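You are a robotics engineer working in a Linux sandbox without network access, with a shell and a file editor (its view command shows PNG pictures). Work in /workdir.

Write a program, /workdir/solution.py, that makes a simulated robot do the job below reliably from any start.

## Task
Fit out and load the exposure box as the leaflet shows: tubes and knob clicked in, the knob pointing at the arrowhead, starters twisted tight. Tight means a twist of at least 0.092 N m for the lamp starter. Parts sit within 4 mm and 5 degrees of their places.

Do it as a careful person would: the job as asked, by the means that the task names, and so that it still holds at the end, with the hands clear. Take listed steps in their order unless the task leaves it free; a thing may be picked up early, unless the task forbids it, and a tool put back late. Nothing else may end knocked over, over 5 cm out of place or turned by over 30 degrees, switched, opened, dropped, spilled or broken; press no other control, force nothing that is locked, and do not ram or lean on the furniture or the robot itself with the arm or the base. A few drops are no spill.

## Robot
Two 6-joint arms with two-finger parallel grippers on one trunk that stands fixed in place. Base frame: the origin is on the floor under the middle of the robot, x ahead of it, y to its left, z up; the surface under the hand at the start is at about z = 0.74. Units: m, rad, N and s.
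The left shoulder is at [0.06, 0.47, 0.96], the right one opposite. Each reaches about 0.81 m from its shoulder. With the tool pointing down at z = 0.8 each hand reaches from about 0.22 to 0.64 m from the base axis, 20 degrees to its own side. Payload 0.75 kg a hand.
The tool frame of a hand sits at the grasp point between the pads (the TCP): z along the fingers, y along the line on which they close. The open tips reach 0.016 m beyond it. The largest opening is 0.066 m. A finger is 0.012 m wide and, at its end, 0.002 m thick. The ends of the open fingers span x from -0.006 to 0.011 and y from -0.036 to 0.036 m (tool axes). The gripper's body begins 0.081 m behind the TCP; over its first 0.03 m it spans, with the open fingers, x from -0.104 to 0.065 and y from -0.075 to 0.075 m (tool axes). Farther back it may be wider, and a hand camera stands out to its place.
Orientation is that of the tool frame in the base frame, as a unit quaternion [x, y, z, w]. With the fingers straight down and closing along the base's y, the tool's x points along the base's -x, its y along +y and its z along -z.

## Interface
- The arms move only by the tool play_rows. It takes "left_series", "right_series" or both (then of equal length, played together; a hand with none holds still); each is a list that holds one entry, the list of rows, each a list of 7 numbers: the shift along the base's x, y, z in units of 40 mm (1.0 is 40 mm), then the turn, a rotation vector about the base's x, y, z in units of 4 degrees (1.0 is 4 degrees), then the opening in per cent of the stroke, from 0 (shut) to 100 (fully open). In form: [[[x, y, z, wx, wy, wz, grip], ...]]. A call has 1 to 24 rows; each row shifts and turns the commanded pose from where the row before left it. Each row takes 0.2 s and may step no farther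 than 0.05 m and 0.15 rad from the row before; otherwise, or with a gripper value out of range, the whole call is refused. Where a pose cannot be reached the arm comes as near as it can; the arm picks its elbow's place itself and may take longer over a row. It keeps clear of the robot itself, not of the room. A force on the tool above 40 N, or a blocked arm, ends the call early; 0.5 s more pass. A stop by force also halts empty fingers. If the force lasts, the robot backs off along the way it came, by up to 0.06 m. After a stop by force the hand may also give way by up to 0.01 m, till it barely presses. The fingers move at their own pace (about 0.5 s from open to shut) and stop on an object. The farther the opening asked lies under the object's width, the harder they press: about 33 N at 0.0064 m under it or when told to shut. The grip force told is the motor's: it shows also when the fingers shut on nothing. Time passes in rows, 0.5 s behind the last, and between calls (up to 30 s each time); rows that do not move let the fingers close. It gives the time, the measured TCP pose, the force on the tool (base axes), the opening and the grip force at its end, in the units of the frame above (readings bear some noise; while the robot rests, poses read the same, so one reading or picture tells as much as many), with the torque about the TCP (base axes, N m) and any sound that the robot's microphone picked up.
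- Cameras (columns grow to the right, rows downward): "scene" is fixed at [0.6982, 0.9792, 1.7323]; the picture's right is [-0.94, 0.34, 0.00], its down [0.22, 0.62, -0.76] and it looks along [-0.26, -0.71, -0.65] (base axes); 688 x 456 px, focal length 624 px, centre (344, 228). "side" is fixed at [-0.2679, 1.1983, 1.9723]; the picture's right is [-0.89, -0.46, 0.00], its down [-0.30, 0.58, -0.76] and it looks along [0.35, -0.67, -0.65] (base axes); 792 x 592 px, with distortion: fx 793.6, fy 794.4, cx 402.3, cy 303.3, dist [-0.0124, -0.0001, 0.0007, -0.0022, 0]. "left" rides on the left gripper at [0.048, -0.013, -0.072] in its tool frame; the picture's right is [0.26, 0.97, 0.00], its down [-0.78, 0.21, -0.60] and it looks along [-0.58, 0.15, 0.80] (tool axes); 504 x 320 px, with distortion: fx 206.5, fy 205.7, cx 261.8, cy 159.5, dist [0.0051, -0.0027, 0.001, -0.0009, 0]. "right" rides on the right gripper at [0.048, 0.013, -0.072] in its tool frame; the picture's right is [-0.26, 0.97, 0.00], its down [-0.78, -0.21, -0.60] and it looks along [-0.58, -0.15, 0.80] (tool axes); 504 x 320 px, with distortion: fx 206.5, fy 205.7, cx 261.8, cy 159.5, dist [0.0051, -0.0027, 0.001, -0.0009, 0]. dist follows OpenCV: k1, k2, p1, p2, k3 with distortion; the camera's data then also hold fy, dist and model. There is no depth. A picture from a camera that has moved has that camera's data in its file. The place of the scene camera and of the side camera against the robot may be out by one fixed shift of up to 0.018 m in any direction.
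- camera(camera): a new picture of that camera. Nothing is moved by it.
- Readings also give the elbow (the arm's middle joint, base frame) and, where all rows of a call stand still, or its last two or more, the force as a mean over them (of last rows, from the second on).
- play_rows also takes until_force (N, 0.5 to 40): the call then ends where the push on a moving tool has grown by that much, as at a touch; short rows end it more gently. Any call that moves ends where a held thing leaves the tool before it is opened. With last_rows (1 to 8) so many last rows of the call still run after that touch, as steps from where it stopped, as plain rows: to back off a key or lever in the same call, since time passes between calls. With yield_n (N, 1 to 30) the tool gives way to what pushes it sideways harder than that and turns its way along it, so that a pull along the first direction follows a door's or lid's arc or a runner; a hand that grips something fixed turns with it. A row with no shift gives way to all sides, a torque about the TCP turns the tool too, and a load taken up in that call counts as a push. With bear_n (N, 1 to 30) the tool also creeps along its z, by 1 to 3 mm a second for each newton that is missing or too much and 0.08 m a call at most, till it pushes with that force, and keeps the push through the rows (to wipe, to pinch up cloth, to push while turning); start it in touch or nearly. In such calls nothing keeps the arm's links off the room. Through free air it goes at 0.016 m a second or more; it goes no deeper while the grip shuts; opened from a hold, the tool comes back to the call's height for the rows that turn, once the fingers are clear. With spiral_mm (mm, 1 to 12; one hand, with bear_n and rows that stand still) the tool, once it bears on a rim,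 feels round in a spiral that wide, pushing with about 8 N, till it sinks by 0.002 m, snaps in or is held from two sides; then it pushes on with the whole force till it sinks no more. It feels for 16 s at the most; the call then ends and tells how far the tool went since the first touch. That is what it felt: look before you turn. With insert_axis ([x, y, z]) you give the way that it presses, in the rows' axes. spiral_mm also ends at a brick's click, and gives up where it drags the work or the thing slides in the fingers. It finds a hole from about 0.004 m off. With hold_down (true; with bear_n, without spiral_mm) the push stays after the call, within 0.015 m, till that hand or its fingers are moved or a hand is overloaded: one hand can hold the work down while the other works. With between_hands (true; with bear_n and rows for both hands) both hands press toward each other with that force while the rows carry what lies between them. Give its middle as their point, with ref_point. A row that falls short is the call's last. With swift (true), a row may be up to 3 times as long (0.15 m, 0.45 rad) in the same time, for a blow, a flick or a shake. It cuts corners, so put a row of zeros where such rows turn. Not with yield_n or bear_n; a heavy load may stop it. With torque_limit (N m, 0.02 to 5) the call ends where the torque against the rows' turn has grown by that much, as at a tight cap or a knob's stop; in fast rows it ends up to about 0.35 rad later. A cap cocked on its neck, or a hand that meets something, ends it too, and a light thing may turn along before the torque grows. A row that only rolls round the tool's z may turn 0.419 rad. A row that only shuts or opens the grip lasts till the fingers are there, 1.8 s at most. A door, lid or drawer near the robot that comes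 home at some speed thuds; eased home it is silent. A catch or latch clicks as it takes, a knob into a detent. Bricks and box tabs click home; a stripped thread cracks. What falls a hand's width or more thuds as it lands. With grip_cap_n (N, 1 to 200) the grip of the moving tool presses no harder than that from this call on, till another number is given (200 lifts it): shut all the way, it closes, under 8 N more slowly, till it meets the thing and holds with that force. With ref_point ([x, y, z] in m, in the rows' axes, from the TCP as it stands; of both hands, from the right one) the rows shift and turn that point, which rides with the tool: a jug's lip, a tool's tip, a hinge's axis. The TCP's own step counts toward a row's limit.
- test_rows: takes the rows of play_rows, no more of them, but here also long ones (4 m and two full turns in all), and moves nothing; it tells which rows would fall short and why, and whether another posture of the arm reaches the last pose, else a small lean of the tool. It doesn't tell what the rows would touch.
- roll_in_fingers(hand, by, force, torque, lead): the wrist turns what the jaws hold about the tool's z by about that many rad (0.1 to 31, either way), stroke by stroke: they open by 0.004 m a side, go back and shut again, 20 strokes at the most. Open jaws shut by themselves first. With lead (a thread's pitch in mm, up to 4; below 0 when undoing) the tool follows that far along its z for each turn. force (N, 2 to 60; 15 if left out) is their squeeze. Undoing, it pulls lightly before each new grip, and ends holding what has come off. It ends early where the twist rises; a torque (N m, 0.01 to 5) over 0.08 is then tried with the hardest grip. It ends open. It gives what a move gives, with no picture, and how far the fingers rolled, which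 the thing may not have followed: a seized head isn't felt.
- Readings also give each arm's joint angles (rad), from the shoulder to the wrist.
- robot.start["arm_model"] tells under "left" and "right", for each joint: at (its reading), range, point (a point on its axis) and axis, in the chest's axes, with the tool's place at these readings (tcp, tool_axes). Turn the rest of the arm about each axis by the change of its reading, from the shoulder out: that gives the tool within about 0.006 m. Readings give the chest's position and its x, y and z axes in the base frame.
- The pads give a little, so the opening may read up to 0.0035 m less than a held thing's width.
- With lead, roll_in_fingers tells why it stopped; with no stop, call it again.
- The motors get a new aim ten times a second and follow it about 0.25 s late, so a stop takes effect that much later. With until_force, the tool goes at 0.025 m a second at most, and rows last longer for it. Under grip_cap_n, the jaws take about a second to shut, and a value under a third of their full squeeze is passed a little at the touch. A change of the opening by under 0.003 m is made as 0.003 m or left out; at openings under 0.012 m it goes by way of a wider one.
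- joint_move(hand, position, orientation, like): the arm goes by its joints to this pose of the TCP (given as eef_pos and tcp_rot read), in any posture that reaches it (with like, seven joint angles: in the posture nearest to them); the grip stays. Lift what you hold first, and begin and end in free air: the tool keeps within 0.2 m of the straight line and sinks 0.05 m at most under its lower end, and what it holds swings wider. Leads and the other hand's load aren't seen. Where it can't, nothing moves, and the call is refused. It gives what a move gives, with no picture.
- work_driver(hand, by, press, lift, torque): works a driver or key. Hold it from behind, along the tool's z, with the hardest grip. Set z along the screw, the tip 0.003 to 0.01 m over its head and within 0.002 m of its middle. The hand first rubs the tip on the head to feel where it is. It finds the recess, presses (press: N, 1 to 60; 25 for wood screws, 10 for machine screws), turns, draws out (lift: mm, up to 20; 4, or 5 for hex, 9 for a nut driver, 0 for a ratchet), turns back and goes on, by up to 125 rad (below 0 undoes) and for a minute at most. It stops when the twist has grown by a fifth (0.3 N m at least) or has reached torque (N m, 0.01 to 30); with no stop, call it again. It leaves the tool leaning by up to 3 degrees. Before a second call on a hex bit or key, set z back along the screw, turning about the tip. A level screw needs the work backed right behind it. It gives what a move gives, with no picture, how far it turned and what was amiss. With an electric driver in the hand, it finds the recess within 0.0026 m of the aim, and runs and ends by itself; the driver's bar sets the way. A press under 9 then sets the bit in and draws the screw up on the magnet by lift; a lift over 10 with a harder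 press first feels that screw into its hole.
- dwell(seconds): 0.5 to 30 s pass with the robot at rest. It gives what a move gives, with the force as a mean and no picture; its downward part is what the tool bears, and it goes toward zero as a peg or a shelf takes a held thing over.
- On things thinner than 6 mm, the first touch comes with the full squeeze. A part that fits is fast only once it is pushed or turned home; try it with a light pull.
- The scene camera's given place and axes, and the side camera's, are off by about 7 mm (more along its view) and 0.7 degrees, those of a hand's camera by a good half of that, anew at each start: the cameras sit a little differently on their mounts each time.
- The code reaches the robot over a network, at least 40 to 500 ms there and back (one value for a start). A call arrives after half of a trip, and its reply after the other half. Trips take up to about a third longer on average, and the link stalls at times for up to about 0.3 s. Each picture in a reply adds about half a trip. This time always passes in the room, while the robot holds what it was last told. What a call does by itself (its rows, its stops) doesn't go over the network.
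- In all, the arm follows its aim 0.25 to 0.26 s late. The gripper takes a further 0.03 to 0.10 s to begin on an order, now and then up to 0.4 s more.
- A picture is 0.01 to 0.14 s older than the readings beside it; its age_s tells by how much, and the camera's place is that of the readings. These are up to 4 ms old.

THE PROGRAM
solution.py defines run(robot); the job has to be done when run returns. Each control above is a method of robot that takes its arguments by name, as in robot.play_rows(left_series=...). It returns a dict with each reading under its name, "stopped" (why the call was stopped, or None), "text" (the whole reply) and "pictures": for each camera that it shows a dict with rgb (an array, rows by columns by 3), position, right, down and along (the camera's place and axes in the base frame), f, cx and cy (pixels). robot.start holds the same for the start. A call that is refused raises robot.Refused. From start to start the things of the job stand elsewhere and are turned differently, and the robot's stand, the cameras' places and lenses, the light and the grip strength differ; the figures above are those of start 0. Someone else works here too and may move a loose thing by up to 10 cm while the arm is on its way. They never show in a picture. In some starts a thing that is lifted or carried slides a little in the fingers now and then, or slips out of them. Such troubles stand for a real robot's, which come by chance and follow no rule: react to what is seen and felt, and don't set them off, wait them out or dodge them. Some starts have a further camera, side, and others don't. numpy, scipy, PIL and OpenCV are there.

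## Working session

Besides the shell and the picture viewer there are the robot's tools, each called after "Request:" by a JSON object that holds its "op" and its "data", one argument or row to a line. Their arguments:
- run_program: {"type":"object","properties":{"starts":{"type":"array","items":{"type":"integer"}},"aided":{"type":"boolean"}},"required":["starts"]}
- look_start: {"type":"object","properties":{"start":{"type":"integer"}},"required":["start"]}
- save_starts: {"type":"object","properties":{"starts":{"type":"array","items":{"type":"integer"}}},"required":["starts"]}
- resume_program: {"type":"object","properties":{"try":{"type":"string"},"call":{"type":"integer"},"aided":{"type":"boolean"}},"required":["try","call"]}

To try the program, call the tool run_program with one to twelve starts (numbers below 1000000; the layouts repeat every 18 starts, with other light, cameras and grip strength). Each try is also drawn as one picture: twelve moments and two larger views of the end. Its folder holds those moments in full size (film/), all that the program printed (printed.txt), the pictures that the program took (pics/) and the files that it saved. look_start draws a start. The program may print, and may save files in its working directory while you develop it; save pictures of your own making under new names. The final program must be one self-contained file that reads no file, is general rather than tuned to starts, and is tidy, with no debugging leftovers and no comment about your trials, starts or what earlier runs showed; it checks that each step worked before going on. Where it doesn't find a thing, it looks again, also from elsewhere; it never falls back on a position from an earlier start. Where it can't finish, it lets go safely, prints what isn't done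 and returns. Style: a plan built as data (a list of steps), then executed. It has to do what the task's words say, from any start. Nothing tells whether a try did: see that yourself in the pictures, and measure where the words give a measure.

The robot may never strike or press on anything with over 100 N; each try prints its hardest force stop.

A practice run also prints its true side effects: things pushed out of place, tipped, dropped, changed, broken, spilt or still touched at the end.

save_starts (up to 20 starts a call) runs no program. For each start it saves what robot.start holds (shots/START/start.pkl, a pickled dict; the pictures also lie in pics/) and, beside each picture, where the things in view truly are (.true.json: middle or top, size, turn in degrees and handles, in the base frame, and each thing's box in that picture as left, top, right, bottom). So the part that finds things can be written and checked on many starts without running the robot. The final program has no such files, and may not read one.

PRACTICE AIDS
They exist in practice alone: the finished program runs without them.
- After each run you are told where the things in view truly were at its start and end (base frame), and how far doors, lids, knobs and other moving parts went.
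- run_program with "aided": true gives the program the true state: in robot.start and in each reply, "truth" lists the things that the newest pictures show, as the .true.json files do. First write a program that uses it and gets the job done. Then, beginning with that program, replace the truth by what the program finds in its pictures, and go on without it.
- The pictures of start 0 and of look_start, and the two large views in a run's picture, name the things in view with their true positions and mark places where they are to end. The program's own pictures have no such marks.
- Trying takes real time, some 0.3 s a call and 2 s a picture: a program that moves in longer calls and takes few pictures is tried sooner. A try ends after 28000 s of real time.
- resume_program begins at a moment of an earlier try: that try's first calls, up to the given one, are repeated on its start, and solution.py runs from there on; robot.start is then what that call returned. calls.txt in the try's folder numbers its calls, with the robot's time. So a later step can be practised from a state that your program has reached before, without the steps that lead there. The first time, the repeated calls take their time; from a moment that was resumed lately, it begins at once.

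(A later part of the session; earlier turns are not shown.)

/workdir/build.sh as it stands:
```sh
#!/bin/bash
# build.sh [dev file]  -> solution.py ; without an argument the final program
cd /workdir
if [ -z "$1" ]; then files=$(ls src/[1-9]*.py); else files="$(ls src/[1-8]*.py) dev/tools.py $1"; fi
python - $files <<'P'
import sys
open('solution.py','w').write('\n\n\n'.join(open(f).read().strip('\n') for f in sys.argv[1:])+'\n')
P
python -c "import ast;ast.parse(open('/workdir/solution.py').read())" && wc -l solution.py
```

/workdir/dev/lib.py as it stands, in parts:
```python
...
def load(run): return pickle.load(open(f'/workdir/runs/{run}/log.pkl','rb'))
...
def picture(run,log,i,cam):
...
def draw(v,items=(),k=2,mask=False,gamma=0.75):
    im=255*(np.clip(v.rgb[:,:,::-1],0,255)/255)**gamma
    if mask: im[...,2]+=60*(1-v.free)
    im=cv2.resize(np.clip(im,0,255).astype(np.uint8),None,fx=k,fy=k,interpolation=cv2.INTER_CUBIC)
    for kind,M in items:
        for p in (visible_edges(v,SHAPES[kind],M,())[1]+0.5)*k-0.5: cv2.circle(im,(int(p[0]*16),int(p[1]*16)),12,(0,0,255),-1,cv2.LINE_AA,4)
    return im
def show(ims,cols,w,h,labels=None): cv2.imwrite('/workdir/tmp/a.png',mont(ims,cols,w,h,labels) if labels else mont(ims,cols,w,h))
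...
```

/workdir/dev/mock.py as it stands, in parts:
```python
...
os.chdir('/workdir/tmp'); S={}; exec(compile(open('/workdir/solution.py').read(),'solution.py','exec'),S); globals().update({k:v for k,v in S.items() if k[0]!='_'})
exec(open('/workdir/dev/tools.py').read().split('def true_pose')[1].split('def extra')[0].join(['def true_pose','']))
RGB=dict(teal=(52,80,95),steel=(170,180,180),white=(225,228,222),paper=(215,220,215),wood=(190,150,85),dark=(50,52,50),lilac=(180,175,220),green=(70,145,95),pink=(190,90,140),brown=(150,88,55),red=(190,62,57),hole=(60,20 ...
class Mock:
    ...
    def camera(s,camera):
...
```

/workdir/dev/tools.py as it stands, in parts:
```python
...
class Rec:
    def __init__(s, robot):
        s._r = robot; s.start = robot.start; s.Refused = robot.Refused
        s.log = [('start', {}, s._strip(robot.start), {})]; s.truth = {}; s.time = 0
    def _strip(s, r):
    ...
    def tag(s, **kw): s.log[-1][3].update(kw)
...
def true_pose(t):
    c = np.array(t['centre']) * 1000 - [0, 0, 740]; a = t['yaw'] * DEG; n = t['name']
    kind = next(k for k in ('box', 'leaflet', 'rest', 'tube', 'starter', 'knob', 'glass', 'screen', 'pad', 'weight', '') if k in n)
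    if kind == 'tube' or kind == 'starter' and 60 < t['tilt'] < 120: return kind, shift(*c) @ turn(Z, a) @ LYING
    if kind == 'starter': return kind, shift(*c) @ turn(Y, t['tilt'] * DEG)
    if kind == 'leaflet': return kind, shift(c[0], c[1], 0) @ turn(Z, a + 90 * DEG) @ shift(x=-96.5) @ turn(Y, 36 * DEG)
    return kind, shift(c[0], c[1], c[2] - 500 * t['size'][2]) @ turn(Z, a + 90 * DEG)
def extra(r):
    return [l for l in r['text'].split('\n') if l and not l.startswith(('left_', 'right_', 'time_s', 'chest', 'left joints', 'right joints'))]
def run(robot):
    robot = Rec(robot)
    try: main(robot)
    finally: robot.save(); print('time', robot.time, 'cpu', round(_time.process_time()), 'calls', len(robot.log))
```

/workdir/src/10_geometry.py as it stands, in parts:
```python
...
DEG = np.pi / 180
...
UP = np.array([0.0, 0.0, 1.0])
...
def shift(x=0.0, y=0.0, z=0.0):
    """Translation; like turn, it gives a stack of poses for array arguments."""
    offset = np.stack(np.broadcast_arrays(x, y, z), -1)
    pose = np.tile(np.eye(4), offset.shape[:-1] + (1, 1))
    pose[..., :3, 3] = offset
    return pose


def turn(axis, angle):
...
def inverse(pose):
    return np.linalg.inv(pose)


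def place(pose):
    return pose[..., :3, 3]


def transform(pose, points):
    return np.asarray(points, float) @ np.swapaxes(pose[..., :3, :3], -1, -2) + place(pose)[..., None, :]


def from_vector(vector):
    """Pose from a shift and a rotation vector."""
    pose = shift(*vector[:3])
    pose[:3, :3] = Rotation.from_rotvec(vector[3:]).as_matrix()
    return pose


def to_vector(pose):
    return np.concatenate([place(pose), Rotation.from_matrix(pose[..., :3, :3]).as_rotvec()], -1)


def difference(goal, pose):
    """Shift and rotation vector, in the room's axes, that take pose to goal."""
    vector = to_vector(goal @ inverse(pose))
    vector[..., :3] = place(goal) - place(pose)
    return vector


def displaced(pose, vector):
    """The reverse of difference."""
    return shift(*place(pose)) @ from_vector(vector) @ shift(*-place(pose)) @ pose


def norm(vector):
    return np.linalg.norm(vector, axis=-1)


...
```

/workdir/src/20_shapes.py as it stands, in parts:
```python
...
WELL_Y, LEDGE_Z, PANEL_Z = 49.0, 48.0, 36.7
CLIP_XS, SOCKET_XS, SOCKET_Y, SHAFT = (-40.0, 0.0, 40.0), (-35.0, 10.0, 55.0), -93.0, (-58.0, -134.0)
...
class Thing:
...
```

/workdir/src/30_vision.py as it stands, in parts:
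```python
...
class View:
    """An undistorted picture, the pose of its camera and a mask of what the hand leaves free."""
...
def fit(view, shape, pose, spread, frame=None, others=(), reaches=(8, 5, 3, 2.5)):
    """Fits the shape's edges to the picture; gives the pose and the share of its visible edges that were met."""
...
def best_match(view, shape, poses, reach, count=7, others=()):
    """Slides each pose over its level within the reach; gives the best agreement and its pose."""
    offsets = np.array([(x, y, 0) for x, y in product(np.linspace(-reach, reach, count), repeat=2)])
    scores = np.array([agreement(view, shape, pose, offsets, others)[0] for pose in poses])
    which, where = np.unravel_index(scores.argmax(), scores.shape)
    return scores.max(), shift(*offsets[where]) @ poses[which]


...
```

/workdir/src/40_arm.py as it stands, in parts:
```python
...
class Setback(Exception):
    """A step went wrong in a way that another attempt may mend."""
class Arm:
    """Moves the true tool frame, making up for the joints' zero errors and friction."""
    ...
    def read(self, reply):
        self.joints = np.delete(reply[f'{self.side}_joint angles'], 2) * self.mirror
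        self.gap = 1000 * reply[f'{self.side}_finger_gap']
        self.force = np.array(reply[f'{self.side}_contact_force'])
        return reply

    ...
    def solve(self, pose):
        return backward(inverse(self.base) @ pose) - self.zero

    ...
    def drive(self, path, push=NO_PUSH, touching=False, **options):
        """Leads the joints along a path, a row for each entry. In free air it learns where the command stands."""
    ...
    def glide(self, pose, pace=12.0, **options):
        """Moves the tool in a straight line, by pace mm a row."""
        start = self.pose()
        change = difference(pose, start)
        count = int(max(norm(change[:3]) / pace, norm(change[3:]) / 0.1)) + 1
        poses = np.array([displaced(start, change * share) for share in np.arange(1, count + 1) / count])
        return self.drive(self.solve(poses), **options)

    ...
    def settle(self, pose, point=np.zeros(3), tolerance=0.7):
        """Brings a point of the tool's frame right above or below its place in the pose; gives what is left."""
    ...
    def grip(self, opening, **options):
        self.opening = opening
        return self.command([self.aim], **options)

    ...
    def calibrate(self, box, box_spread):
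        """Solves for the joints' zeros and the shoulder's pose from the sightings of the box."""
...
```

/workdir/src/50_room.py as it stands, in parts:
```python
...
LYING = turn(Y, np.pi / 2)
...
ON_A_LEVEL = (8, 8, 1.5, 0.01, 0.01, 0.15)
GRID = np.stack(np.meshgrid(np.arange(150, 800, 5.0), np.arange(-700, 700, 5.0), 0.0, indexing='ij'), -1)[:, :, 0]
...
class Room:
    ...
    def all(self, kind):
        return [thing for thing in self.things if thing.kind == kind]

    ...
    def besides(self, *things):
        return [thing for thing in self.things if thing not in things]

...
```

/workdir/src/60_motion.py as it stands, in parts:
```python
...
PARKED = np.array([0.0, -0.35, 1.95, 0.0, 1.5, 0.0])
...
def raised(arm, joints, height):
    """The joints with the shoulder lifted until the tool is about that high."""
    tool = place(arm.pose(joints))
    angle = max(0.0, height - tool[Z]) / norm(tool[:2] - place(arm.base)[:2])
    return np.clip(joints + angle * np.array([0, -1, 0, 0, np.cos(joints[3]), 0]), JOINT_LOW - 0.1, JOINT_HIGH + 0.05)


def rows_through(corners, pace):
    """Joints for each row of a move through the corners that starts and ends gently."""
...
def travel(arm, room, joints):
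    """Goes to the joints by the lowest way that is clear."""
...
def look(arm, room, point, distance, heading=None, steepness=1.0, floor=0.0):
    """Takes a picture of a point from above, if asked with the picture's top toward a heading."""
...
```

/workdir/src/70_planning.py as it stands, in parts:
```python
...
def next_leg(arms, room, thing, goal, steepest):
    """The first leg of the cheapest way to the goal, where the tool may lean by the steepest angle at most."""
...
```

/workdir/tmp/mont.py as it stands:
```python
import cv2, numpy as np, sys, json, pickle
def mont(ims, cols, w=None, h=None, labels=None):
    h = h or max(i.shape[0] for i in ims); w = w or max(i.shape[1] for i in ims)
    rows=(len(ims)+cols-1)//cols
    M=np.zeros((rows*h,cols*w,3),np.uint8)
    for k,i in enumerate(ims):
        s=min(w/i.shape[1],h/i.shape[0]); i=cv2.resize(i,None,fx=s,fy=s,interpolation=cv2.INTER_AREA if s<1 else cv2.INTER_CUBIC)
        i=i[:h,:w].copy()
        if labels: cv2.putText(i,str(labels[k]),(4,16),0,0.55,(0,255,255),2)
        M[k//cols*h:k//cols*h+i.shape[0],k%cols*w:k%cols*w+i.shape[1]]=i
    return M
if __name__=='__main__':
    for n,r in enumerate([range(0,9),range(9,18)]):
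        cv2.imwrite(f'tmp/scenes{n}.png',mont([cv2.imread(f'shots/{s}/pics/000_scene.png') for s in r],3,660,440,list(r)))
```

```bash
cd /workdir; cat > src/80_handling.py <<'E'
# ---------------------------------------------------------------------------------------------------------------
# Taking, carrying and leaving things
# ---------------------------------------------------------------------------------------------------------------

HOVER = 50.0
IN_THE_FINGERS = (3, 0.4, 3, 0.02, 0.12, 0.02)


def lifted(pose, height):
    return shift(z=height) @ pose


def check_hold(arm):
    """Makes sure that the fingers still have the thing."""
    if abs(arm.gap - GRIPS[arm.held.kind].width + 1) > 4.5:
        kind, arm.held = arm.held.kind, None
        raise Setback(f'the {kind} is not between the fingers')


def look_in_hand(arm):
    """Takes a picture and finds in it how the thing lies between the fingers."""
    check_hold(arm)
    view, tool = arm.view(), arm.pose()
    pose, share = fit(view, arm.held.shape, tool @ arm.held.pose, IN_THE_FINGERS, tool @ shift(PAD_MIDDLE, 0, 8),
                      reaches=(14, 9, 5, 3, 2.5))
    arm.held.pose = inverse(tool) @ pose
    return view, share


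def close_on(arm, room, thing, tool):
    """Comes down around the thing, grips it and lifts it."""
    arm.glide(lifted(tool, 22))
    arm.settle(lifted(tool, 22), tolerance=1.2)
    if arm.glide(tool, 8)['stopped']:
        raise Setback(f'the fingers met something beside the {thing.kind}')
    arm.grip(0)
    miss = to_vector(inverse(arm.pose()) @ tool) * (1, 0, 1, 0, 1, 0)
    arm.held = Thing(thing.kind, from_vector(miss) @ inverse(tool) @ thing.pose)
    room.things.remove(thing)
    check_hold(arm)
    arm.glide(lifted(arm.pose(), 35))


def let_go(arm, room, spare=10.0, rise=HOVER):
    """Opens the fingers and draws them away; gives the thing."""
    thing = Thing(arm.held.kind, arm.pose() @ arm.held.pose)
    arm.glide(arm.pose(), touching=True)
    arm.grip(GRIPS[thing.kind].width + spare)
    arm.held = None
    room.things.append(thing)
    arm.glide(lifted(arm.pose(), rise))
    return thing


def box_as_seen(view, room, arm):
    """The box's pose as this picture has it, which takes out what is left of the arm's errors."""
    others = room.besides(room.box) + ([Thing(arm.held.kind, arm.pose() @ arm.held.pose)] if arm.held else [])
    return fit(view, room.box.shape, room.box.pose, (1.5, 1.5, 1.5, 0.004, 0.004, 0.004), view.pose, others,
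               (6, 4, 3, 2.5))
E
python - <<'E'
s=open('/workdir/dev/tools.py').read()
s=s.replace("def run(robot):","""def brief(A, r, label=''):
    x = [l for l in extra(r) if 'joints allow' not in l]
    print(label, 'F', np.array(r[A.side + '_contact_force']), 'Tz %.2f' % r[A.side + '_wrist_torque'][2], 'gap %.1f' % A.gap, *[l[:230] for l in x])
def checkpoint(robot, name, arms, room):
    n = len(robot.log) - 1 + robot.first
    _pk.dump((n, [{k: (v.__dict__ if isinstance(v, Thing) else v) for k, v in a.__dict__.items() if k != 'robot'} for a in arms], {k: ([t.__dict__ for t in v] if k == 'things' else v) for k, v in room.__dict__.items()}), open(f'ck_{name}.pkl', 'wb'))
    return n
def restore(robot, path):
    robot.first, As, R = _pk.load(open(path, 'rb')); arms = []
    for d in As:
        a = Arm.__new__(Arm); a.__dict__.update(d); a.robot = robot; a.held = a.held and Thing(**a.held); arms.append(a)
    room = Room(); room.__dict__.update(R); room.things = [Thing(**t) for t in room.things]
    return arms, room
def truths(robot, room):
    \"\"\"true things of the newest picture in the estimated world\"\"\"
    for e in robot.log[::-1]:
        if e[0] in ('camera', 'start'):
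            T = [true_pose(t) for t in e[2].get('truth', [])]; break
    for e in robot.log:
        for t in e[2].get('truth', []):
            if 'box' in t['name']: return [Thing(k, room.box.pose @ inverse(true_pose(t)[1]) @ M) for k, M in T if k]
    return []
def true_error(robot, room, kind, pose):
    T = [t for t in truths(robot, room) if t.kind == kind]
    if not T: return 'unseen'
    t = min(T, key=lambda t: norm(place(t.pose) - place(pose)))
    return place(pose) - place(t.pose)
def run(robot):""").replace("s.time = 0","s.time = 0; s.first = 0")
open('/workdir/dev/tools.py','w').write(s)
E
cat > dev/common.py <<'E'
def sight_box(arm, room, view, first):
    box = room.box; sh = box.shape; pose = box.pose
    if len(arm.sightings) < 3:
        poses = np.array([displaced(pose, [0, 0, 0, 0, 0, a * DEG]) for a in np.linspace(-9, 9, 7)])
        s, pose = best_match(view, sh, poses, 40 if not arm.sightings else 20, 15)
    pose, share = fit(view, sh, pose, (10, 10, 15, .08, .08, .08), reaches=(14, 10, 6, 4, 3, 2.5))
    e = difference(pose, box.pose)
    if share > 0.3:
        arm.sightings.append((arm.joints, inverse(pose) @ view.pose))
        arm.calibrate(box, (30, 30, 0.1) if first else (1e-3, 1e-3, 1e-6))
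    return f'{share:.2f}/{norm(e[:3]):.1f}'
def aided_setup(robot, both=False):
    room = Room(); L, R = Arm(robot, 'left'), Arm(robot, 'right')
    for A in (L, R):
        A.drive(rows_through([A.joints, raised(A, A.joints, 300), raised(A, PARKED, 300)], 38))
    tr = dict(true_pose(t) for t in robot.start['truth'])
    room.things += [Thing('box', tr['box'], True), Thing('leaflet', tr['leaflet'], True)]
    for A in (R, L) if both else (R,):
        out = []
        for (x, y), d, h in (((0, -20), 260, 180), ((0, -90), 190, 250), ((0, 60), 200, 180), ((-20, -90), 160, 130), ((0, 40), 170, 90), ((0, -60), 200, 20), ((20, 40), 170, -40), ((0, -90), 170, -90)):
            v = look(A, room, transform(room.box.pose, [(x, y, 30)])[0], d, h * DEG * -A.outward, 0.4)
            if v is not None: robot.tag(what='box'); out.append(sight_box(A, room, v, A is R))
        print(A.side, *out)
        robot.tag(cal=(A.zero, A.base, A.mount, room.box.pose, A.sightings))
        travel(A, room, PARKED)
    W = room.box.pose @ inverse(tr['box'])
    room.things += [Thing(k, W @ M) for k, M in map(true_pose, robot.start['truth']) if k not in ('', 'box', 'leaflet')]
    room.bare = (GRID[..., 0] > room.box.pose[0, 3] - 200) & (abs(GRID[..., 1]) < 650)
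    return [L, R], room
def aided_take(robot, arms, room, thing, goal, steepest=36 * DEG):
    for n in range(3):
        leg = next_leg(arms, room, thing, goal, steepest); A = leg.arm
        A.opening = GRIPS[thing.kind].opening
        travel(A, room, A.solve(lifted(leg.take, HOVER))); v = A.view(); robot.tag(what='hover', kind=thing.kind)
        before = thing.pose
        T = [t for t in truths(robot, room) if t.kind == thing.kind and all(o is thing or norm(o.middle - t.middle) > 10 for o in room.all(thing.kind))]
        t = min(T, key=lambda t: norm(t.middle - thing.middle))
        if norm(t.middle - thing.middle) < 6: break
        print('moved'); thing.pose = t.pose
    thing.pose, share = fit(v, thing.shape, thing.pose, ON_A_LEVEL, others=room.besides(thing))
    tool = thing.pose @ inverse(before) @ leg.take
    e = true_error(robot, room, thing.kind, thing.pose)
    close_on(A, room, thing, tool)
    h = A.held.pose; v, s2 = look_in_hand(A); robot.tag(what='held', kind=thing.kind)
    print('take', thing.kind, A.side, 'fit %.2f' % share, e, 'gap %.1f' % A.gap, 'inhand %.2f' % s2, difference(A.held.pose, h) * [1, 1, 1, 57, 57, 57], true_error(robot, room, thing.kind, A.pose() @ A.held.pose))
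    return leg, leg.leave @ inverse(leg.take) @ before
def aided_over(robot, A, room, goal, height, point):
    """goal: pose of the thing"""
    travel(A, room, A.solve(lifted(goal @ inverse(A.held.pose), height + 12)))
    A.glide(lifted(goal @ inverse(A.held.pose), height))
    h = A.held.pose; v, s = look_in_hand(A); robot.tag(what='over', kind=A.held.kind)
    box, s2 = box_as_seen(v, room, A)
    tool = box @ inverse(room.box.pose) @ goal @ inverse(A.held.pose)
    n = len(robot.log); te = true_error(robot, room, A.held.kind, room.box.pose @ inverse(box) @ A.pose() @ A.held.pose)
    left = A.settle(lifted(tool, height), transform(A.held.pose, [point])[0])
    print(' over: inhand %.2f' % s, difference(A.held.pose, h) * [1, 1, 1, 57, 57, 57], 'box %.2f' % s2, difference(box, room.box.pose)[:3], 'true', te, 'settle %.1f in %d' % (left, len(robot.log) - n))
    return tool
def where(A, tool):
    return place(A.pose() @ A.held.pose) - place(tool @ A.held.pose) if A.held else place(A.pose()) - place(tool)
E
cat > dev/e8.py <<'E'
def main(robot):
    arms, room = aided_setup(robot)
    print('ck', checkpoint(robot, 'cal', arms, room))
    B = room.box.pose
    # tube
    goal = B @ shift(0, WELL_Y, 22) @ turn(Z, np.pi / 2) @ LYING
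    thing = min(room.all('tube'), key=lambda t: norm(t.middle - place(goal)))
    leg, goal = aided_take(robot, arms, room, thing, goal); A = leg.arm
    tool = aided_over(robot, A, room, goal, 25, (0, 0, 0))
    print('ck', checkpoint(robot, 'tube', arms, room))
    r = A.glide(lifted(tool, 4), 6, touching=True); brief(A, r, f'  down {where(A, tool)}')
    P = A.pose()
    for f in (6, 12, 18, 24, 30):
        r = A.glide(P, push=-f * UP); brief(A, r, f'  push {f} {where(A, tool)}')
    t = let_go(A, room, 6); t.fitted = True; A.view(); robot.tag(what='after'); print('  tube true', true_error(robot, room, 'tube', goal))
    # knob
    goal = B @ shift(*SHAFT, PANEL_Z + 1)
    leg, goal = aided_take(robot, arms, room, room.all('knob')[0], goal); A = leg.arm
    tool = aided_over(robot, A, room, goal, 18, (0, 0, 0))
    print('ck', checkpoint(robot, 'knob', arms, room))
    for z in (8, 2):
        r = A.glide(lifted(tool, z), 4, touching=True); brief(A, r, f'  down {where(A, tool)}')
    for f in (8, 16, 24):
        r = A.glide(A.pose(), push=-f * UP); brief(A, r, f'  push {f} {where(A, tool)}')
    t = let_go(A, room, 10); t.fitted = True; A.view(); robot.tag(what='after'); print('  knob true', true_error(robot, room, 'knob', goal))
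    # starter
    goal = B @ shift(10, SOCKET_Y, PANEL_Z + 3)
    thing = max(room.all('starter'), key=lambda t: t.pose[2, 2])
    leg, goal = aided_take(robot, arms, room, thing, goal); A = leg.arm
    tool = aided_over(robot, A, room, goal, 23, (0, 0, -18))
    print('ck', checkpoint(robot, 'starter', arms, room))
    for z in (12, 6, 0):
        r = A.glide(lifted(tool, z), 4, touching=True); brief(A, r, f'  down {where(A, tool)}')
    r = A.glide(A.pose(), push=-8 * UP); brief(A, r, f'  push {where(A, tool)}')
    A.view(); robot.tag(what='in'); print('  starter true', true_error(robot, room, 'starter', goal), 'ck', checkpoint(robot, 'in', arms, room))
    r = A.read(robot.roll_in_fingers(hand=A.side, by=6.0, force=15, torque=0.13)); brief(A, r, f'  roll {where(A, tool)}')
    A.view(); robot.tag(what='after'); print('  starter true', true_error(robot, room, 'starter', goal))
E
sed -i 's#dev/tools.py \$1#dev/tools.py dev/common.py $1#' build.sh
./build.sh dev/e8.py && timeout 500 python dev/mock.py 0 2>&1 | tail -40
```

```text
1219 solution.py
right 0.89/0.9 0.87/0.6 0.86/0.8 0.89/0.8 0.86/0.3 0.88/0.8 0.87/0.7 0.89/0.5
ck 20
take tube right fit 0.95 [-0.3 -0.2  0. ] gap 15.3 inhand 0.92 [-0.1  0.3  0.7 -0.1  0.1  0.1] [ 0.1  0.4 35.7]
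 over: inhand 0.90 [ 0.2  0.  -0.1 -0.  -0.1 -0. ] box 0.96 [-0.3  0.3  0.5] true [-59.5 352.8  33.9] settle 0.4 in 0
ck 30
  down [-0.3 -0.2  3.3] F [0 0 0] Tz 0.00 gap 15.3
  push 6 [-1.7 -2.2 -1.9] F [0 0 0] Tz 0.00 gap 15.3
  push 12 [-3.3 -4.5 -8. ] F [0 0 0] Tz 0.00 gap 15.3
  push 18 [ -5.2  -7.2 -14.5] F [0 0 0] Tz 0.00 gap 15.3
  push 24 [ -8.3 -11.8 -25.6] F [0 0 0] Tz 0.00 gap 15.3
  push 30 [-11.9 -16.9 -36.9] F [0 0 0] Tz 0.00 gap 15.3
  tube true [-59.9 353.    9. ]
take knob right fit 0.82 [-0.5  0.5 -0.2] gap 29.3 inhand 0.81 [-0.  -0.   0.2  0.   0.1 -0. ] [ 0.6  0.4 35.4]
 over: inhand 0.81 [-0. -0. -0.  0. -0. -0.] box 0.80 [-0.1  0.7  0.4] true [-28.3 333.4  55.7] settle 0.7 in 0
ck 51
  down [0.2 0.1 8.1] F [0 0 0] Tz 0.00 gap 29.3
  down [-0.3 -0.4  1.7] F [0 0 0] Tz 0.00 gap 29.3
  push 8 [-2.6 -2.9 -2.2] F [0 0 0] Tz 0.00 gap 29.3
  push 16 [-6.6 -7.2 -9.1] F [0 0 0] Tz 0.00 gap 29.3
  push 24 [-14.4 -15.7 -22.2] F [0 0 0] Tz 0.00 gap 29.3
  knob true [-27.9 334.   38.2]
take starter right fit 0.74 [-0.4  0.6 -0.2] gap 20.7 inhand 0.93 [-0.2  0.2  0.1  0.1 -0.1 -0. ] [ 0.1  1.2 35.7]
 over: inhand 0.87 [-0.   0.  -0.   0.  -0.1 -0. ] box 0.84 [-0.2  0.1  0.3] true [ 41.9 113.7  44.2] settle 0.3 in 0
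ck 70
  down [-0.5 -0.2 11.5] F [0 0 0] Tz 0.00 gap 20.7
  down [-0.5 -0.2  5.6] F [0 0 0] Tz 0.00 gap 20.7
  down [0.1 0.4 0.2] F [0 0 0] Tz 0.00 gap 20.7
  push [-2.3 -2.  -5.2] F [0 0 0] Tz 0.00 gap 20.7
  starter true [ 42.  114.   21.7] ck 75
  roll [-2.3 -2.  -5.2] F [0 0 0] Tz 0.00 gap 20.7
  starter true [ 42.  114.   21.7]
time 127.10000000000085 cpu 26 calls 78
```

Request:
{"op": "run_program", "data": {
  "starts": [0,1],
  "aided": true
}}

```text
start 0: the program ran to its end; ended at 186 s after 84 calls; force stops 0; side effects: ex box is still touched; picture: runs/012_start0/film.png
truly, at the start (base frame, m): framed glass middle [0.557, 0.316, 0.749], turned -170.0 degrees; pink coated screen middle [0.288, 0.374, 0.754], turned 105.0 degrees; pressure pad middle [0.236, -0.295, 0.765], turned -94.0 degrees; red ring weight middle [0.486, -0.538, 0.75], turned -110.0 degrees; red ring weight middle [0.26, -0.443, 0.75], turned -105.0 degrees; lamp tube middle [0.445, -0.353, 0.753], turned -111.0 degrees; lamp starter middle [0.312, -0.279, 0.75], turned 87.0 degrees; lamp tube middle [0.478, -0.366, 0.753], turned -111.0 degrees; lamp starter middle [0.353, -0.256, 0.758], turned -60.0 degrees; lamp tube middle [0.61, -0.427, 0.748], turned 88.0 degrees; lamp starter middle [0.374, -0.394, 0.75], turned -162.0 degrees; timer knob middle [0.355, -0.517, 0.748], turned 97.0 degrees; exposure box middle [0.385, -0.049, 0.767], turned -90.0 degrees; tube rest middle [0.479, -0.366, 0.746], turned -111.0 degrees; exposure leaflet middle [0.631, -0.058, 0.873], turned -92.0 degrees
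truly, at the end (base frame, m): framed glass middle [0.557, 0.316, 0.749], turned -170.0 degrees; pink coated screen middle [0.288, 0.374, 0.754], turned 105.0 degrees; pressure pad middle [0.236, -0.295, 0.765], turned -94.0 degrees; red ring weight middle [0.486, -0.538, 0.75], turned -110.0 degrees; red ring weight middle [0.26, -0.443, 0.75], turned -105.0 degrees; lamp tube middle [0.385, 0.0, 0.762], turned -90.0 degrees; lamp starter middle [0.312, -0.279, 0.75], turned 87.0 degrees; lamp tube middle [0.479, -0.366, 0.753], turned -111.0 degrees; lamp starter middle [0.395, -0.142, 0.78], turned -150.0 degrees; lamp tube middle [0.61, -0.427, 0.748], turned 88.0 degrees; lamp starter middle [0.374, -0.394, 0.75], turned -162.0 degrees; timer knob middle [0.327, -0.183, 0.784], turned -85.0 degrees; exposure box middle [0.385, -0.049, 0.767], turned -90.0 degrees; exposure leaflet middle [0.631, -0.058, 0.873], turned -92.0 degrees; tube rest middle [0.479, -0.366, 0.746], turned -111.0 degrees
right 0.70/12.0 0.59/4.6 0.64/1.2 0.70/1.1 0.63/0.7 0.54/0.6 0.45/1.8 0.53/0.4
ck 20
take tube right fit 0.80 [0.7 1.7 0.3] gap 14.5 inhand 0.79 [ 1.  -0.2 -2.1  0.  -0.4 -0.2] [-0.   0.3  2.5]
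 over: inhand 0.86 [ 0.6 -0.1  0.5  0.  -0.9 -0.2] box 0.42 [-0.6  0.2 -0.8] true [ 0.  -0.5  1.1] settle 0.5 in 0
ck 31
  down [ 2.2 -0.   5.9] F [-13.4 -22.4   5. ] Tz 0.11 gap 14.5
  push 6 [ 1.4 -1.2  1.9] F [3.1 4.5 7.4] Tz 0.00 gap 14.5
  push 12 [ 1.3 -1.4  1.9] F [ 0.2  0.6 10.2] Tz -0.10 gap 14.5
  push 18 [ 0.2 -0.9  1.3] F [-11.1 -14.7  12.7] Tz -0.02 gap 14.5
  push 24 [ 0.2 -0.9  1.3] F [ 9.5 15.1 21.3] Tz 0.05 gap 14.5 heard: snap
  push 30 [ 0.2 -0.9  1.3] F [ 2.3  6.1 27.3] Tz 0.07 gap 14.5
  tube true [0. 0. 0.]
moved
take knob right fit 0.56 [ 1.2 -0.5 -0.2] gap 28.0 inhand 0.51 [-0.9 -0.3 -0.9  0.4 -3.2  0. ] [ 0.9 -0.3  0.9]
 over: inhand 0.43 [ 0.3  0.  -0.6 -0.1  1.7 -0. ] box 0.49 [ 0.5 -0.1 -0.5] true [0.3 0.1 1.8] settle 0.4 in 4
ck 58
  down [ 1.5  1.3 10.4] F [ 0.6  1.2 11.9] Tz 0.01 gap 28.0
  down [1.1 0.9 8.8] F [-1.7 -1.1 19.2] Tz 0.02 gap 27.2
  push 8 [0.7 1.3 8.8] F [-0.4 -0.6 11.5] Tz -0.02 gap 27.2
  push 16 [-1.   0.1  4.3] F [3.2 4.6 6.5] Tz 0.02 gap 27.2
  push 24 [-0.8  0.4 -0.4] F [ 7.5  9.5 10.4] Tz 0.04 gap 27.2
  knob true [0.  0.  2.2]
take starter right fit 0.58 [1.5 1.  0.4] gap 19.2 inhand 0.36 [ 0.1 -0.2 -1.2  0.5 -1.3 -0. ] [0.1 0.2 1.3]
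 over: inhand 0.42 [ 0.   0.   0.  -0.   0.3  0. ] box 0.54 [0.  0.4 0.4] true [0.5 0.9 0.7] settle 0.5 in 0
ck 77
  down [-0.4 -1.  11.3] F [3.2 1.8 4.5] Tz 0.00 gap 19.2
  down [-0.2 -0.   5.3] F [2.4 3.1 4.2] Tz 0.03 gap 19.2
  down [ 0.3 -0.4  1.7] F [ 0.4 -0.3  8.4] Tz 0.04 gap 19.2
  push [ 0.4 -0.1  1.7] F [ 7.2  6.7 15. ] Tz -0.02 gap 19.2
  starter true [ 0.   0.  -1.3] ck 82
  roll [-0.6  3.8 11. ] F [-3.4 -3.   0.4] Tz -0.01 gap 65.8 stopped: the force on the tool changed by as much as was asked; the commanded pose is now the measured one fingers rolled: 2.635 strokes: 3
  starter true [ 0.   0.  -0.3]
time 185.5 cpu 4 calls 85

start 1: the program ran to its end; ended at 197 s after 89 calls; force stops 0; side effects: none; picture: runs/012_start1/film.png
truly, at the start (base frame, m): framed glass middle [0.539, 0.394, 0.749], turned 14.0 degrees; pink coated screen middle [0.288, 0.298, 0.754], turned -114.0 degrees; pressure pad middle [0.252, -0.292, 0.765], turned -92.0 degrees; red ring weight middle [0.253, -0.405, 0.75], turned -91.0 degrees; red ring weight middle [0.388, -0.385, 0.75], turned -72.0 degrees; lamp tube middle [0.45, -0.306, 0.753], turned -90.0 degrees; lamp starter middle [0.529, -0.138, 0.75], turned 102.0 degrees; lamp tube middle [0.486, -0.307, 0.753], turned -90.0 degrees; lamp starter middle [0.454, -0.206, 0.758], turned -117.0 degrees; lamp tube middle [0.632, -0.306, 0.748], turned 110.0 degrees; lamp starter middle [0.386, -0.227, 0.75], turned -9.0 degrees; timer knob middle [0.484, -0.479, 0.748], turned -92.0 degrees; exposure box middle [0.385, 0.001, 0.767], turned -90.0 degrees; tube rest middle [0.487, -0.307, 0.746], turned -90.0 degrees; exposure leaflet middle [0.665, 0.037, 0.873], turned -93.0 degrees
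truly, at the end (base frame, m): framed glass middle [0.539, 0.394, 0.749], turned 14.0 degrees; pink coated screen middle [0.288, 0.298, 0.754], turned -114.0 degrees; pressure pad middle [0.252, -0.292, 0.765], turned -92.0 degrees; red ring weight middle [0.253, -0.405, 0.75], turned -91.0 degrees; red ring weight middle [0.388, -0.385, 0.75], turned -72.0 degrees; lamp tube middle [0.385, 0.05, 0.762], turned 90.0 degrees; lamp starter middle [0.529, -0.138, 0.75], turned 102.0 degrees; lamp tube middle [0.486, -0.308, 0.753], turned -91.0 degrees; lamp starter middle [0.394, -0.092, 0.78], turned 167.0 degrees; lamp tube middle [0.632, -0.306, 0.748], turned 110.0 degrees; lamp starter middle [0.386, -0.227, 0.75], turned -9.0 degrees; timer knob middle [0.326, -0.133, 0.783], turned -93.0 degrees; exposure box middle [0.385, 0.001, 0.767], turned -90.0 degrees; tube rest middle [0.486, -0.308, 0.746], turned -91.0 degrees; exposure leaflet middle [0.665, 0.037, 0.873], turned -93.0 degrees
right 0.65/14.6 0.59/4.3 0.57/1.2 0.69/2.7 0.63/1.0 0.54/1.8 0.48/1.6 0.52/1.5
ck 20
take tube right fit 0.86 [-1.5  1.   0.7] gap 14.6 inhand 0.81 [ 1.3 -0.2 -2.6 -0.1  0.5  0.6] [-1.9 -0.2  2. ]
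 over: inhand 0.71 [ 0.6 -0.2  1.5  0.2 -2.8 -0.5] box 0.49 [-0.1  0.5 -0.5] true [-0.2 -0.  -0.4] settle 0.4 in 2
ck 33
  down [ 0.2 -0.4  4.7] F [-1.2 -1.8  3.3] Tz 0.06 gap 14.6
  push 6 [ 0.2 -1.3  3.1] F [-6.1 -9.1  3.3] Tz 0.03 gap 14.4
  push 12 [ 0.5 -1.7  1.8] F [-4.4 -4.4  4.5] Tz -0.05 gap 14.6
  push 18 [ 0.6 -1.8  0.7] F [ 9.9 15.9  7.6] Tz -0.12 gap 14.4
  push 24 [ 0.1 -1.6  0.6] F [ 9.7 15.1 15.3] Tz -0.08 gap 14.4
  push 30 [ 0.3 -2.  -0.1] F [ 8.1 14.6 21.3] Tz -0.12 gap 14.4 heard: snap
  tube true [ 0. -0. -0.]
take knob right fit 0.57 [-1.7 -1.   1.9] gap 27.6 inhand 0.50 [-1.1 -0.3 -1.  -0.  -2.5  0.6] [-1.9 -1.3  2.1]
 over: inhand 0.66 [-0.1 -0.1  0.5  0.2  0.8  0.7] box 0.55 [-0.4 -0.2 -0. ] true [0.6 0.7 0.9] settle 0.6 in 5
ck 59
  down [ 0.3 -0.   7.9] F [0.8 0.3 4.9] Tz -0.04 gap 27.6
  down [ 1.1 -0.2  1.7] F [1.3 1.3 4.9] Tz 0.00 gap 27.6
  push 8 [ 0.4 -0.5 -1.2] F [-3.2 -3.2  4.2] Tz -0.02 gap 27.6
  push 16 [ 0.9 -0.5 -1.6] F [ 1.1  4.  12.2] Tz -0.11 gap 27.6
  push 24 [ 1.1 -0.3 -3. ] F [ 5.9  8.8 21.5] Tz -0.07 gap 27.4 heard: snap
  knob true [-0.   0.   3.2]
take starter right fit 0.49 [-0.1 -1.2 -0.1] gap 19.4 inhand 0.51 [-2.3 -0.3 -1.8 -0.  -1.1  0.1] [ 0.5 -0.6  1.9]
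 over: inhand 0.22 [ 0.2  0.1 -0.4 -0.2  0.1 -0. ] box 0.55 [-0.4 -0.2  0.3] true [0.9 1.1 0.8] settle 0.2 in 4
ck 82
  down [ 1.6  0.7 12.4] F [-1.9 -2.6  3.7] Tz 0.01 gap 19.4
  down [ 0.3 -0.3  4.8] F [-0.6  0.9  4.4] Tz 0.02 gap 19.4
  down [ 1.6 -0.4  2.2] F [ 0.7  0.1 10.1] Tz -0.09 gap 19.2
  push [0.8 0.3 2.2] F [-1.3 -0.8 11.3] Tz -0.03 gap 19.2
  starter true [ 0.  -0.  -1.3] ck 87
  roll [-0.9 -0.2  4.9] F [2.6 5.5 0.6] Tz -0.02 gap 50.9 fingers rolled: 2.042 strokes: 3 stopped: the twist at the wrist rose to the torque asked for
  starter true [ 1.   0.  -0.3]
time 196.2 cpu 4 calls 90
```

```bash
cd /workdir
cat > tmp/v3.py <<'E'
exec(open('/workdir/dev/lib.py').read())
ims=[];lab=[]
for run in sys.argv[2:]:
    log=load(run)
    for i,(n,kw,r,t) in enumerate(log):
        if n=='camera' and t.get('what') in sys.argv[1].split(','):
            v=View(picture(run,log,i,t['side']),t['pose']); it=[]
            if t['held']: it=[(t['held'][0],t['pose']@inverse(t['mount'])@t['held'][1])]
            ims.append(draw(v,[],2)[40:520,200:900]); lab.append(f"{i} {t['what']}")
show(ims,4,400,274,lab)
E
python tmp/v3.py hover,held,over,after,in 012_start1
```

```text
(no output)
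```

View /workdir/tmp/a.png

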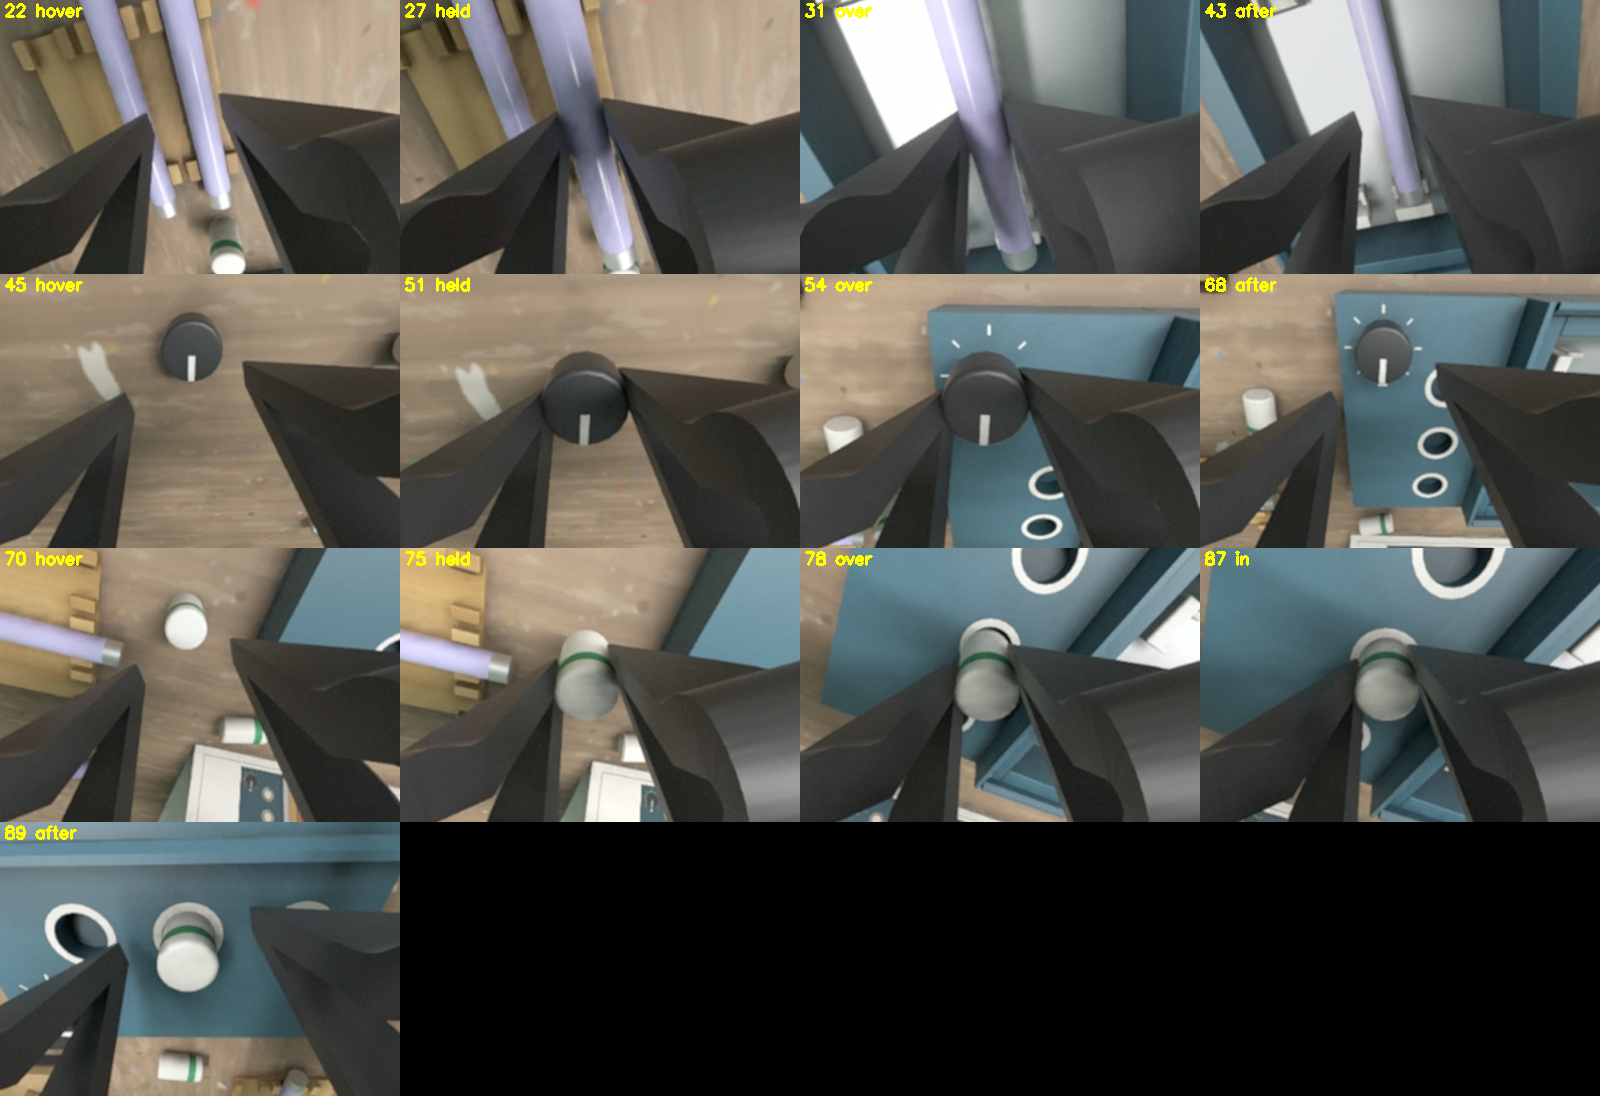

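```bash
cd /workdir; cat > dev/e9.py <<'E'
def yaw_of(robot, A, kind, near):
    r = robot.camera(camera=A.side)
    T = [t for t in r['truth'] if kind in t['name']]
    t = min(T, key=lambda t: norm(np.array(t['centre'][:2]) * 1000 - near[:2]))
    return t['yaw'], t['centre'][2], t['tilt']
def main(robot):
    arms, room = restore(robot, '/workdir/runs/012_start1/ck_in.pkl'); A = arms[1]; A.read(robot.start)
    c = place(A.pose() @ A.held.pose); P = A.pose()
    print('j6', A.joints[5], yaw_of(robot, A, 'starter', c))
    for k in range(1, 19):
        G = shift(*c) @ turn(Z, -k * 8 * DEG) @ shift(*-c) @ P
        r = A.glide(G, push=-4 * UP); d = difference(A.pose(), P)
        print(k * 8, 'got %.1f' % (d[5] / DEG), d[:3], 'T %.2f' % r['right_wrist_torque'][2], 'lag %.0f' % (1000 * (A.aim - A.joints)[5]), 'F', A.force, 'gap %.1f' % A.gap, yaw_of(robot, A, 'starter', c), [l for l in extra(r) if 'joints allow' not in l])
E
./build.sh dev/e9.py
```

```text
1195 solution.py
```

Request:
{"op": "resume_program", "data": {
  "try": "012_start1",
  "call": 87,
  "aided": true
}}

```text
start 1: the program ran to its end; ended at 209 s after 37 calls; force stops 0; side effects: ex starter1 is still touched; picture: runs/013_start1/film.png
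truly, at the start (base frame, m): framed glass middle [0.539, 0.394, 0.749], turned 14.0 degrees; pink coated screen middle [0.288, 0.298, 0.754], turned -114.0 degrees; pressure pad middle [0.252, -0.292, 0.765], turned -92.0 degrees; red ring weight middle [0.253, -0.405, 0.75], turned -91.0 degrees; red ring weight middle [0.388, -0.385, 0.75], turned -72.0 degrees; lamp tube middle [0.45, -0.306, 0.753], turned -90.0 degrees; lamp starter middle [0.529, -0.138, 0.75], turned 102.0 degrees; lamp tube middle [0.486, -0.307, 0.753], turned -90.0 degrees; lamp starter middle [0.454, -0.206, 0.758], turned -117.0 degrees; lamp tube middle [0.632, -0.306, 0.748], turned 110.0 degrees; lamp starter middle [0.386, -0.227, 0.75], turned -9.0 degrees; timer knob middle [0.484, -0.479, 0.748], turned -92.0 degrees; exposure box middle [0.385, 0.001, 0.767], turned -90.0 degrees; tube rest middle [0.487, -0.307, 0.746], turned -90.0 degrees; exposure leaflet middle [0.665, 0.037, 0.873], turned -93.0 degrees
truly, at the end (base frame, m): framed glass middle [0.539, 0.394, 0.749], turned 14.0 degrees; pink coated screen middle [0.288, 0.298, 0.754], turned -114.0 degrees; pressure pad middle [0.252, -0.292, 0.765], turned -92.0 degrees; red ring weight middle [0.253, -0.405, 0.75], turned -91.0 degrees; red ring weight middle [0.388, -0.385, 0.75], turned -72.0 degrees; lamp tube middle [0.385, 0.05, 0.762], turned 90.0 degrees; lamp starter middle [0.529, -0.138, 0.75], turned 102.0 degrees; lamp tube middle [0.486, -0.308, 0.753], turned -91.0 degrees; lamp starter middle [0.395, -0.092, 0.78], turned 167.0 degrees; lamp tube middle [0.632, -0.306, 0.748], turned 110.0 degrees; lamp starter middle [0.386, -0.227, 0.75], turned -9.0 degrees; timer knob middle [0.327, -0.133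, 0.783], turned -93.0 degrees; exposure box middle [0.385, 0.001, 0.767], turned -90.0 degrees; tube rest middle [0.486, -0.308, 0.746], turned -91.0 degrees; exposure leaflet middle [0.665, 0.037, 0.873], turned -93.0 degrees
j6 0.096 (-103.0, 0.781, 0)
8 got -8.0 [ 0.5 -0.4 -0. ] T 0.05 lag 4 F [-3.  -2.3 -0.6] gap 19.4 (-111.0, 0.781, 0) []
16 got -16.2 [ 0.1 -0.4  0. ] T 0.05 lag -0 F [-2.2 -3.6  0.6] gap 19.4 (-119.0, 0.781, 0) []
24 got -24.1 [ 1.  -1.1  0. ] T 0.07 lag 7 F [-8.2 -9.  -0.9] gap 19.4 (-127.0, 0.781, 0) []
32 got -31.7 [ 0.9 -1.2 -0.5] T -0.03 lag 11 F [5.9 6.5 0.1] gap 19.4 (-135.0, 0.781, 0) []
40 got -39.9 [ 0.9 -1.2  0.2] T 0.05 lag 11 F [ 5.2  6.1 -2. ] gap 19.4 (-143.0, 0.781, 0) []
48 got -47.5 [ 0.9 -1.1 -0.8] T 0.11 lag 19 F [-12.9 -14.5   6.1] gap 19.4 (-151.0, 0.781, 0) []
56 got -55.9 [ 0.9 -1.5 -0.6] T -0.01 lag 14 F [ 8.3 10.1  0.5] gap 19.4 (-159.0, 0.78, 0) []
64 got -63.7 [ 0.4 -1.4 -1.1] T 0.05 lag 17 F [6.9 7.3 2.3] gap 19.4 (-167.0, 0.78, 0) []
72 got -71.7 [ 0.9 -1.8 -0.6] T 0.08 lag 19 F [ 0.6 -0.1 -3.1] gap 19.4 (-175.0, 0.78, 0) []
80 got -79.6 [ 1.  -1.7 -0.9] T 0.11 lag 19 F [ 3.4  2.8 -1.2] gap 19.4 (176.0, 0.78, 0) []
88 got -87.6 [ 0.5 -1.8 -0.9] T 0.11 lag 20 F [ 4.7  4.6 -0.2] gap 19.4 (169.0, 0.78, 0) []
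96 got -94.7 [ 1.  -2.8 -0.9] T 0.28 lag 38 F [ -7.9 -10.5   6.8] gap 19.4 (167.0, 0.78, 0) []
104 got -102.7 [ 1.  -2.8 -0.9] T 0.32 lag 37 F [2.7 1.3 6. ] gap 19.4 (167.0, 0.78, 0) []
112 got -110.5 [ 0.6 -3.3 -1.2] T 0.35 lag 41 F [ 6.6  5.1 -0.6] gap 19.4 (167.0, 0.78, 0) []
120 got -118.9 [-0.7 -3.3 -2.3] T 0.27 lag 35 F [-0.4  0.6  3.2] gap 19.4 (167.0, 0.78, 0) []
128 got -126.6 [-0.8 -1.4 -1.8] T 0.30 lag 35 F [1.5 2.1 4.2] gap 19.4 (167.0, 0.78, 0) []
136 got -134.8 [-0.8 -0.7 -2. ] T 0.22 lag 31 F [ 6.9  7.9 -2.2] gap 19.4 (167.0, 0.78, 0) []
144 got -142.3 [-0.5  0.5 -1.8] T 0.38 lag 38 F [-1.3 -1.2 -0.5] gap 19.4 (167.0, 0.78, 0) []
time 207.8 cpu 1 calls 38
```

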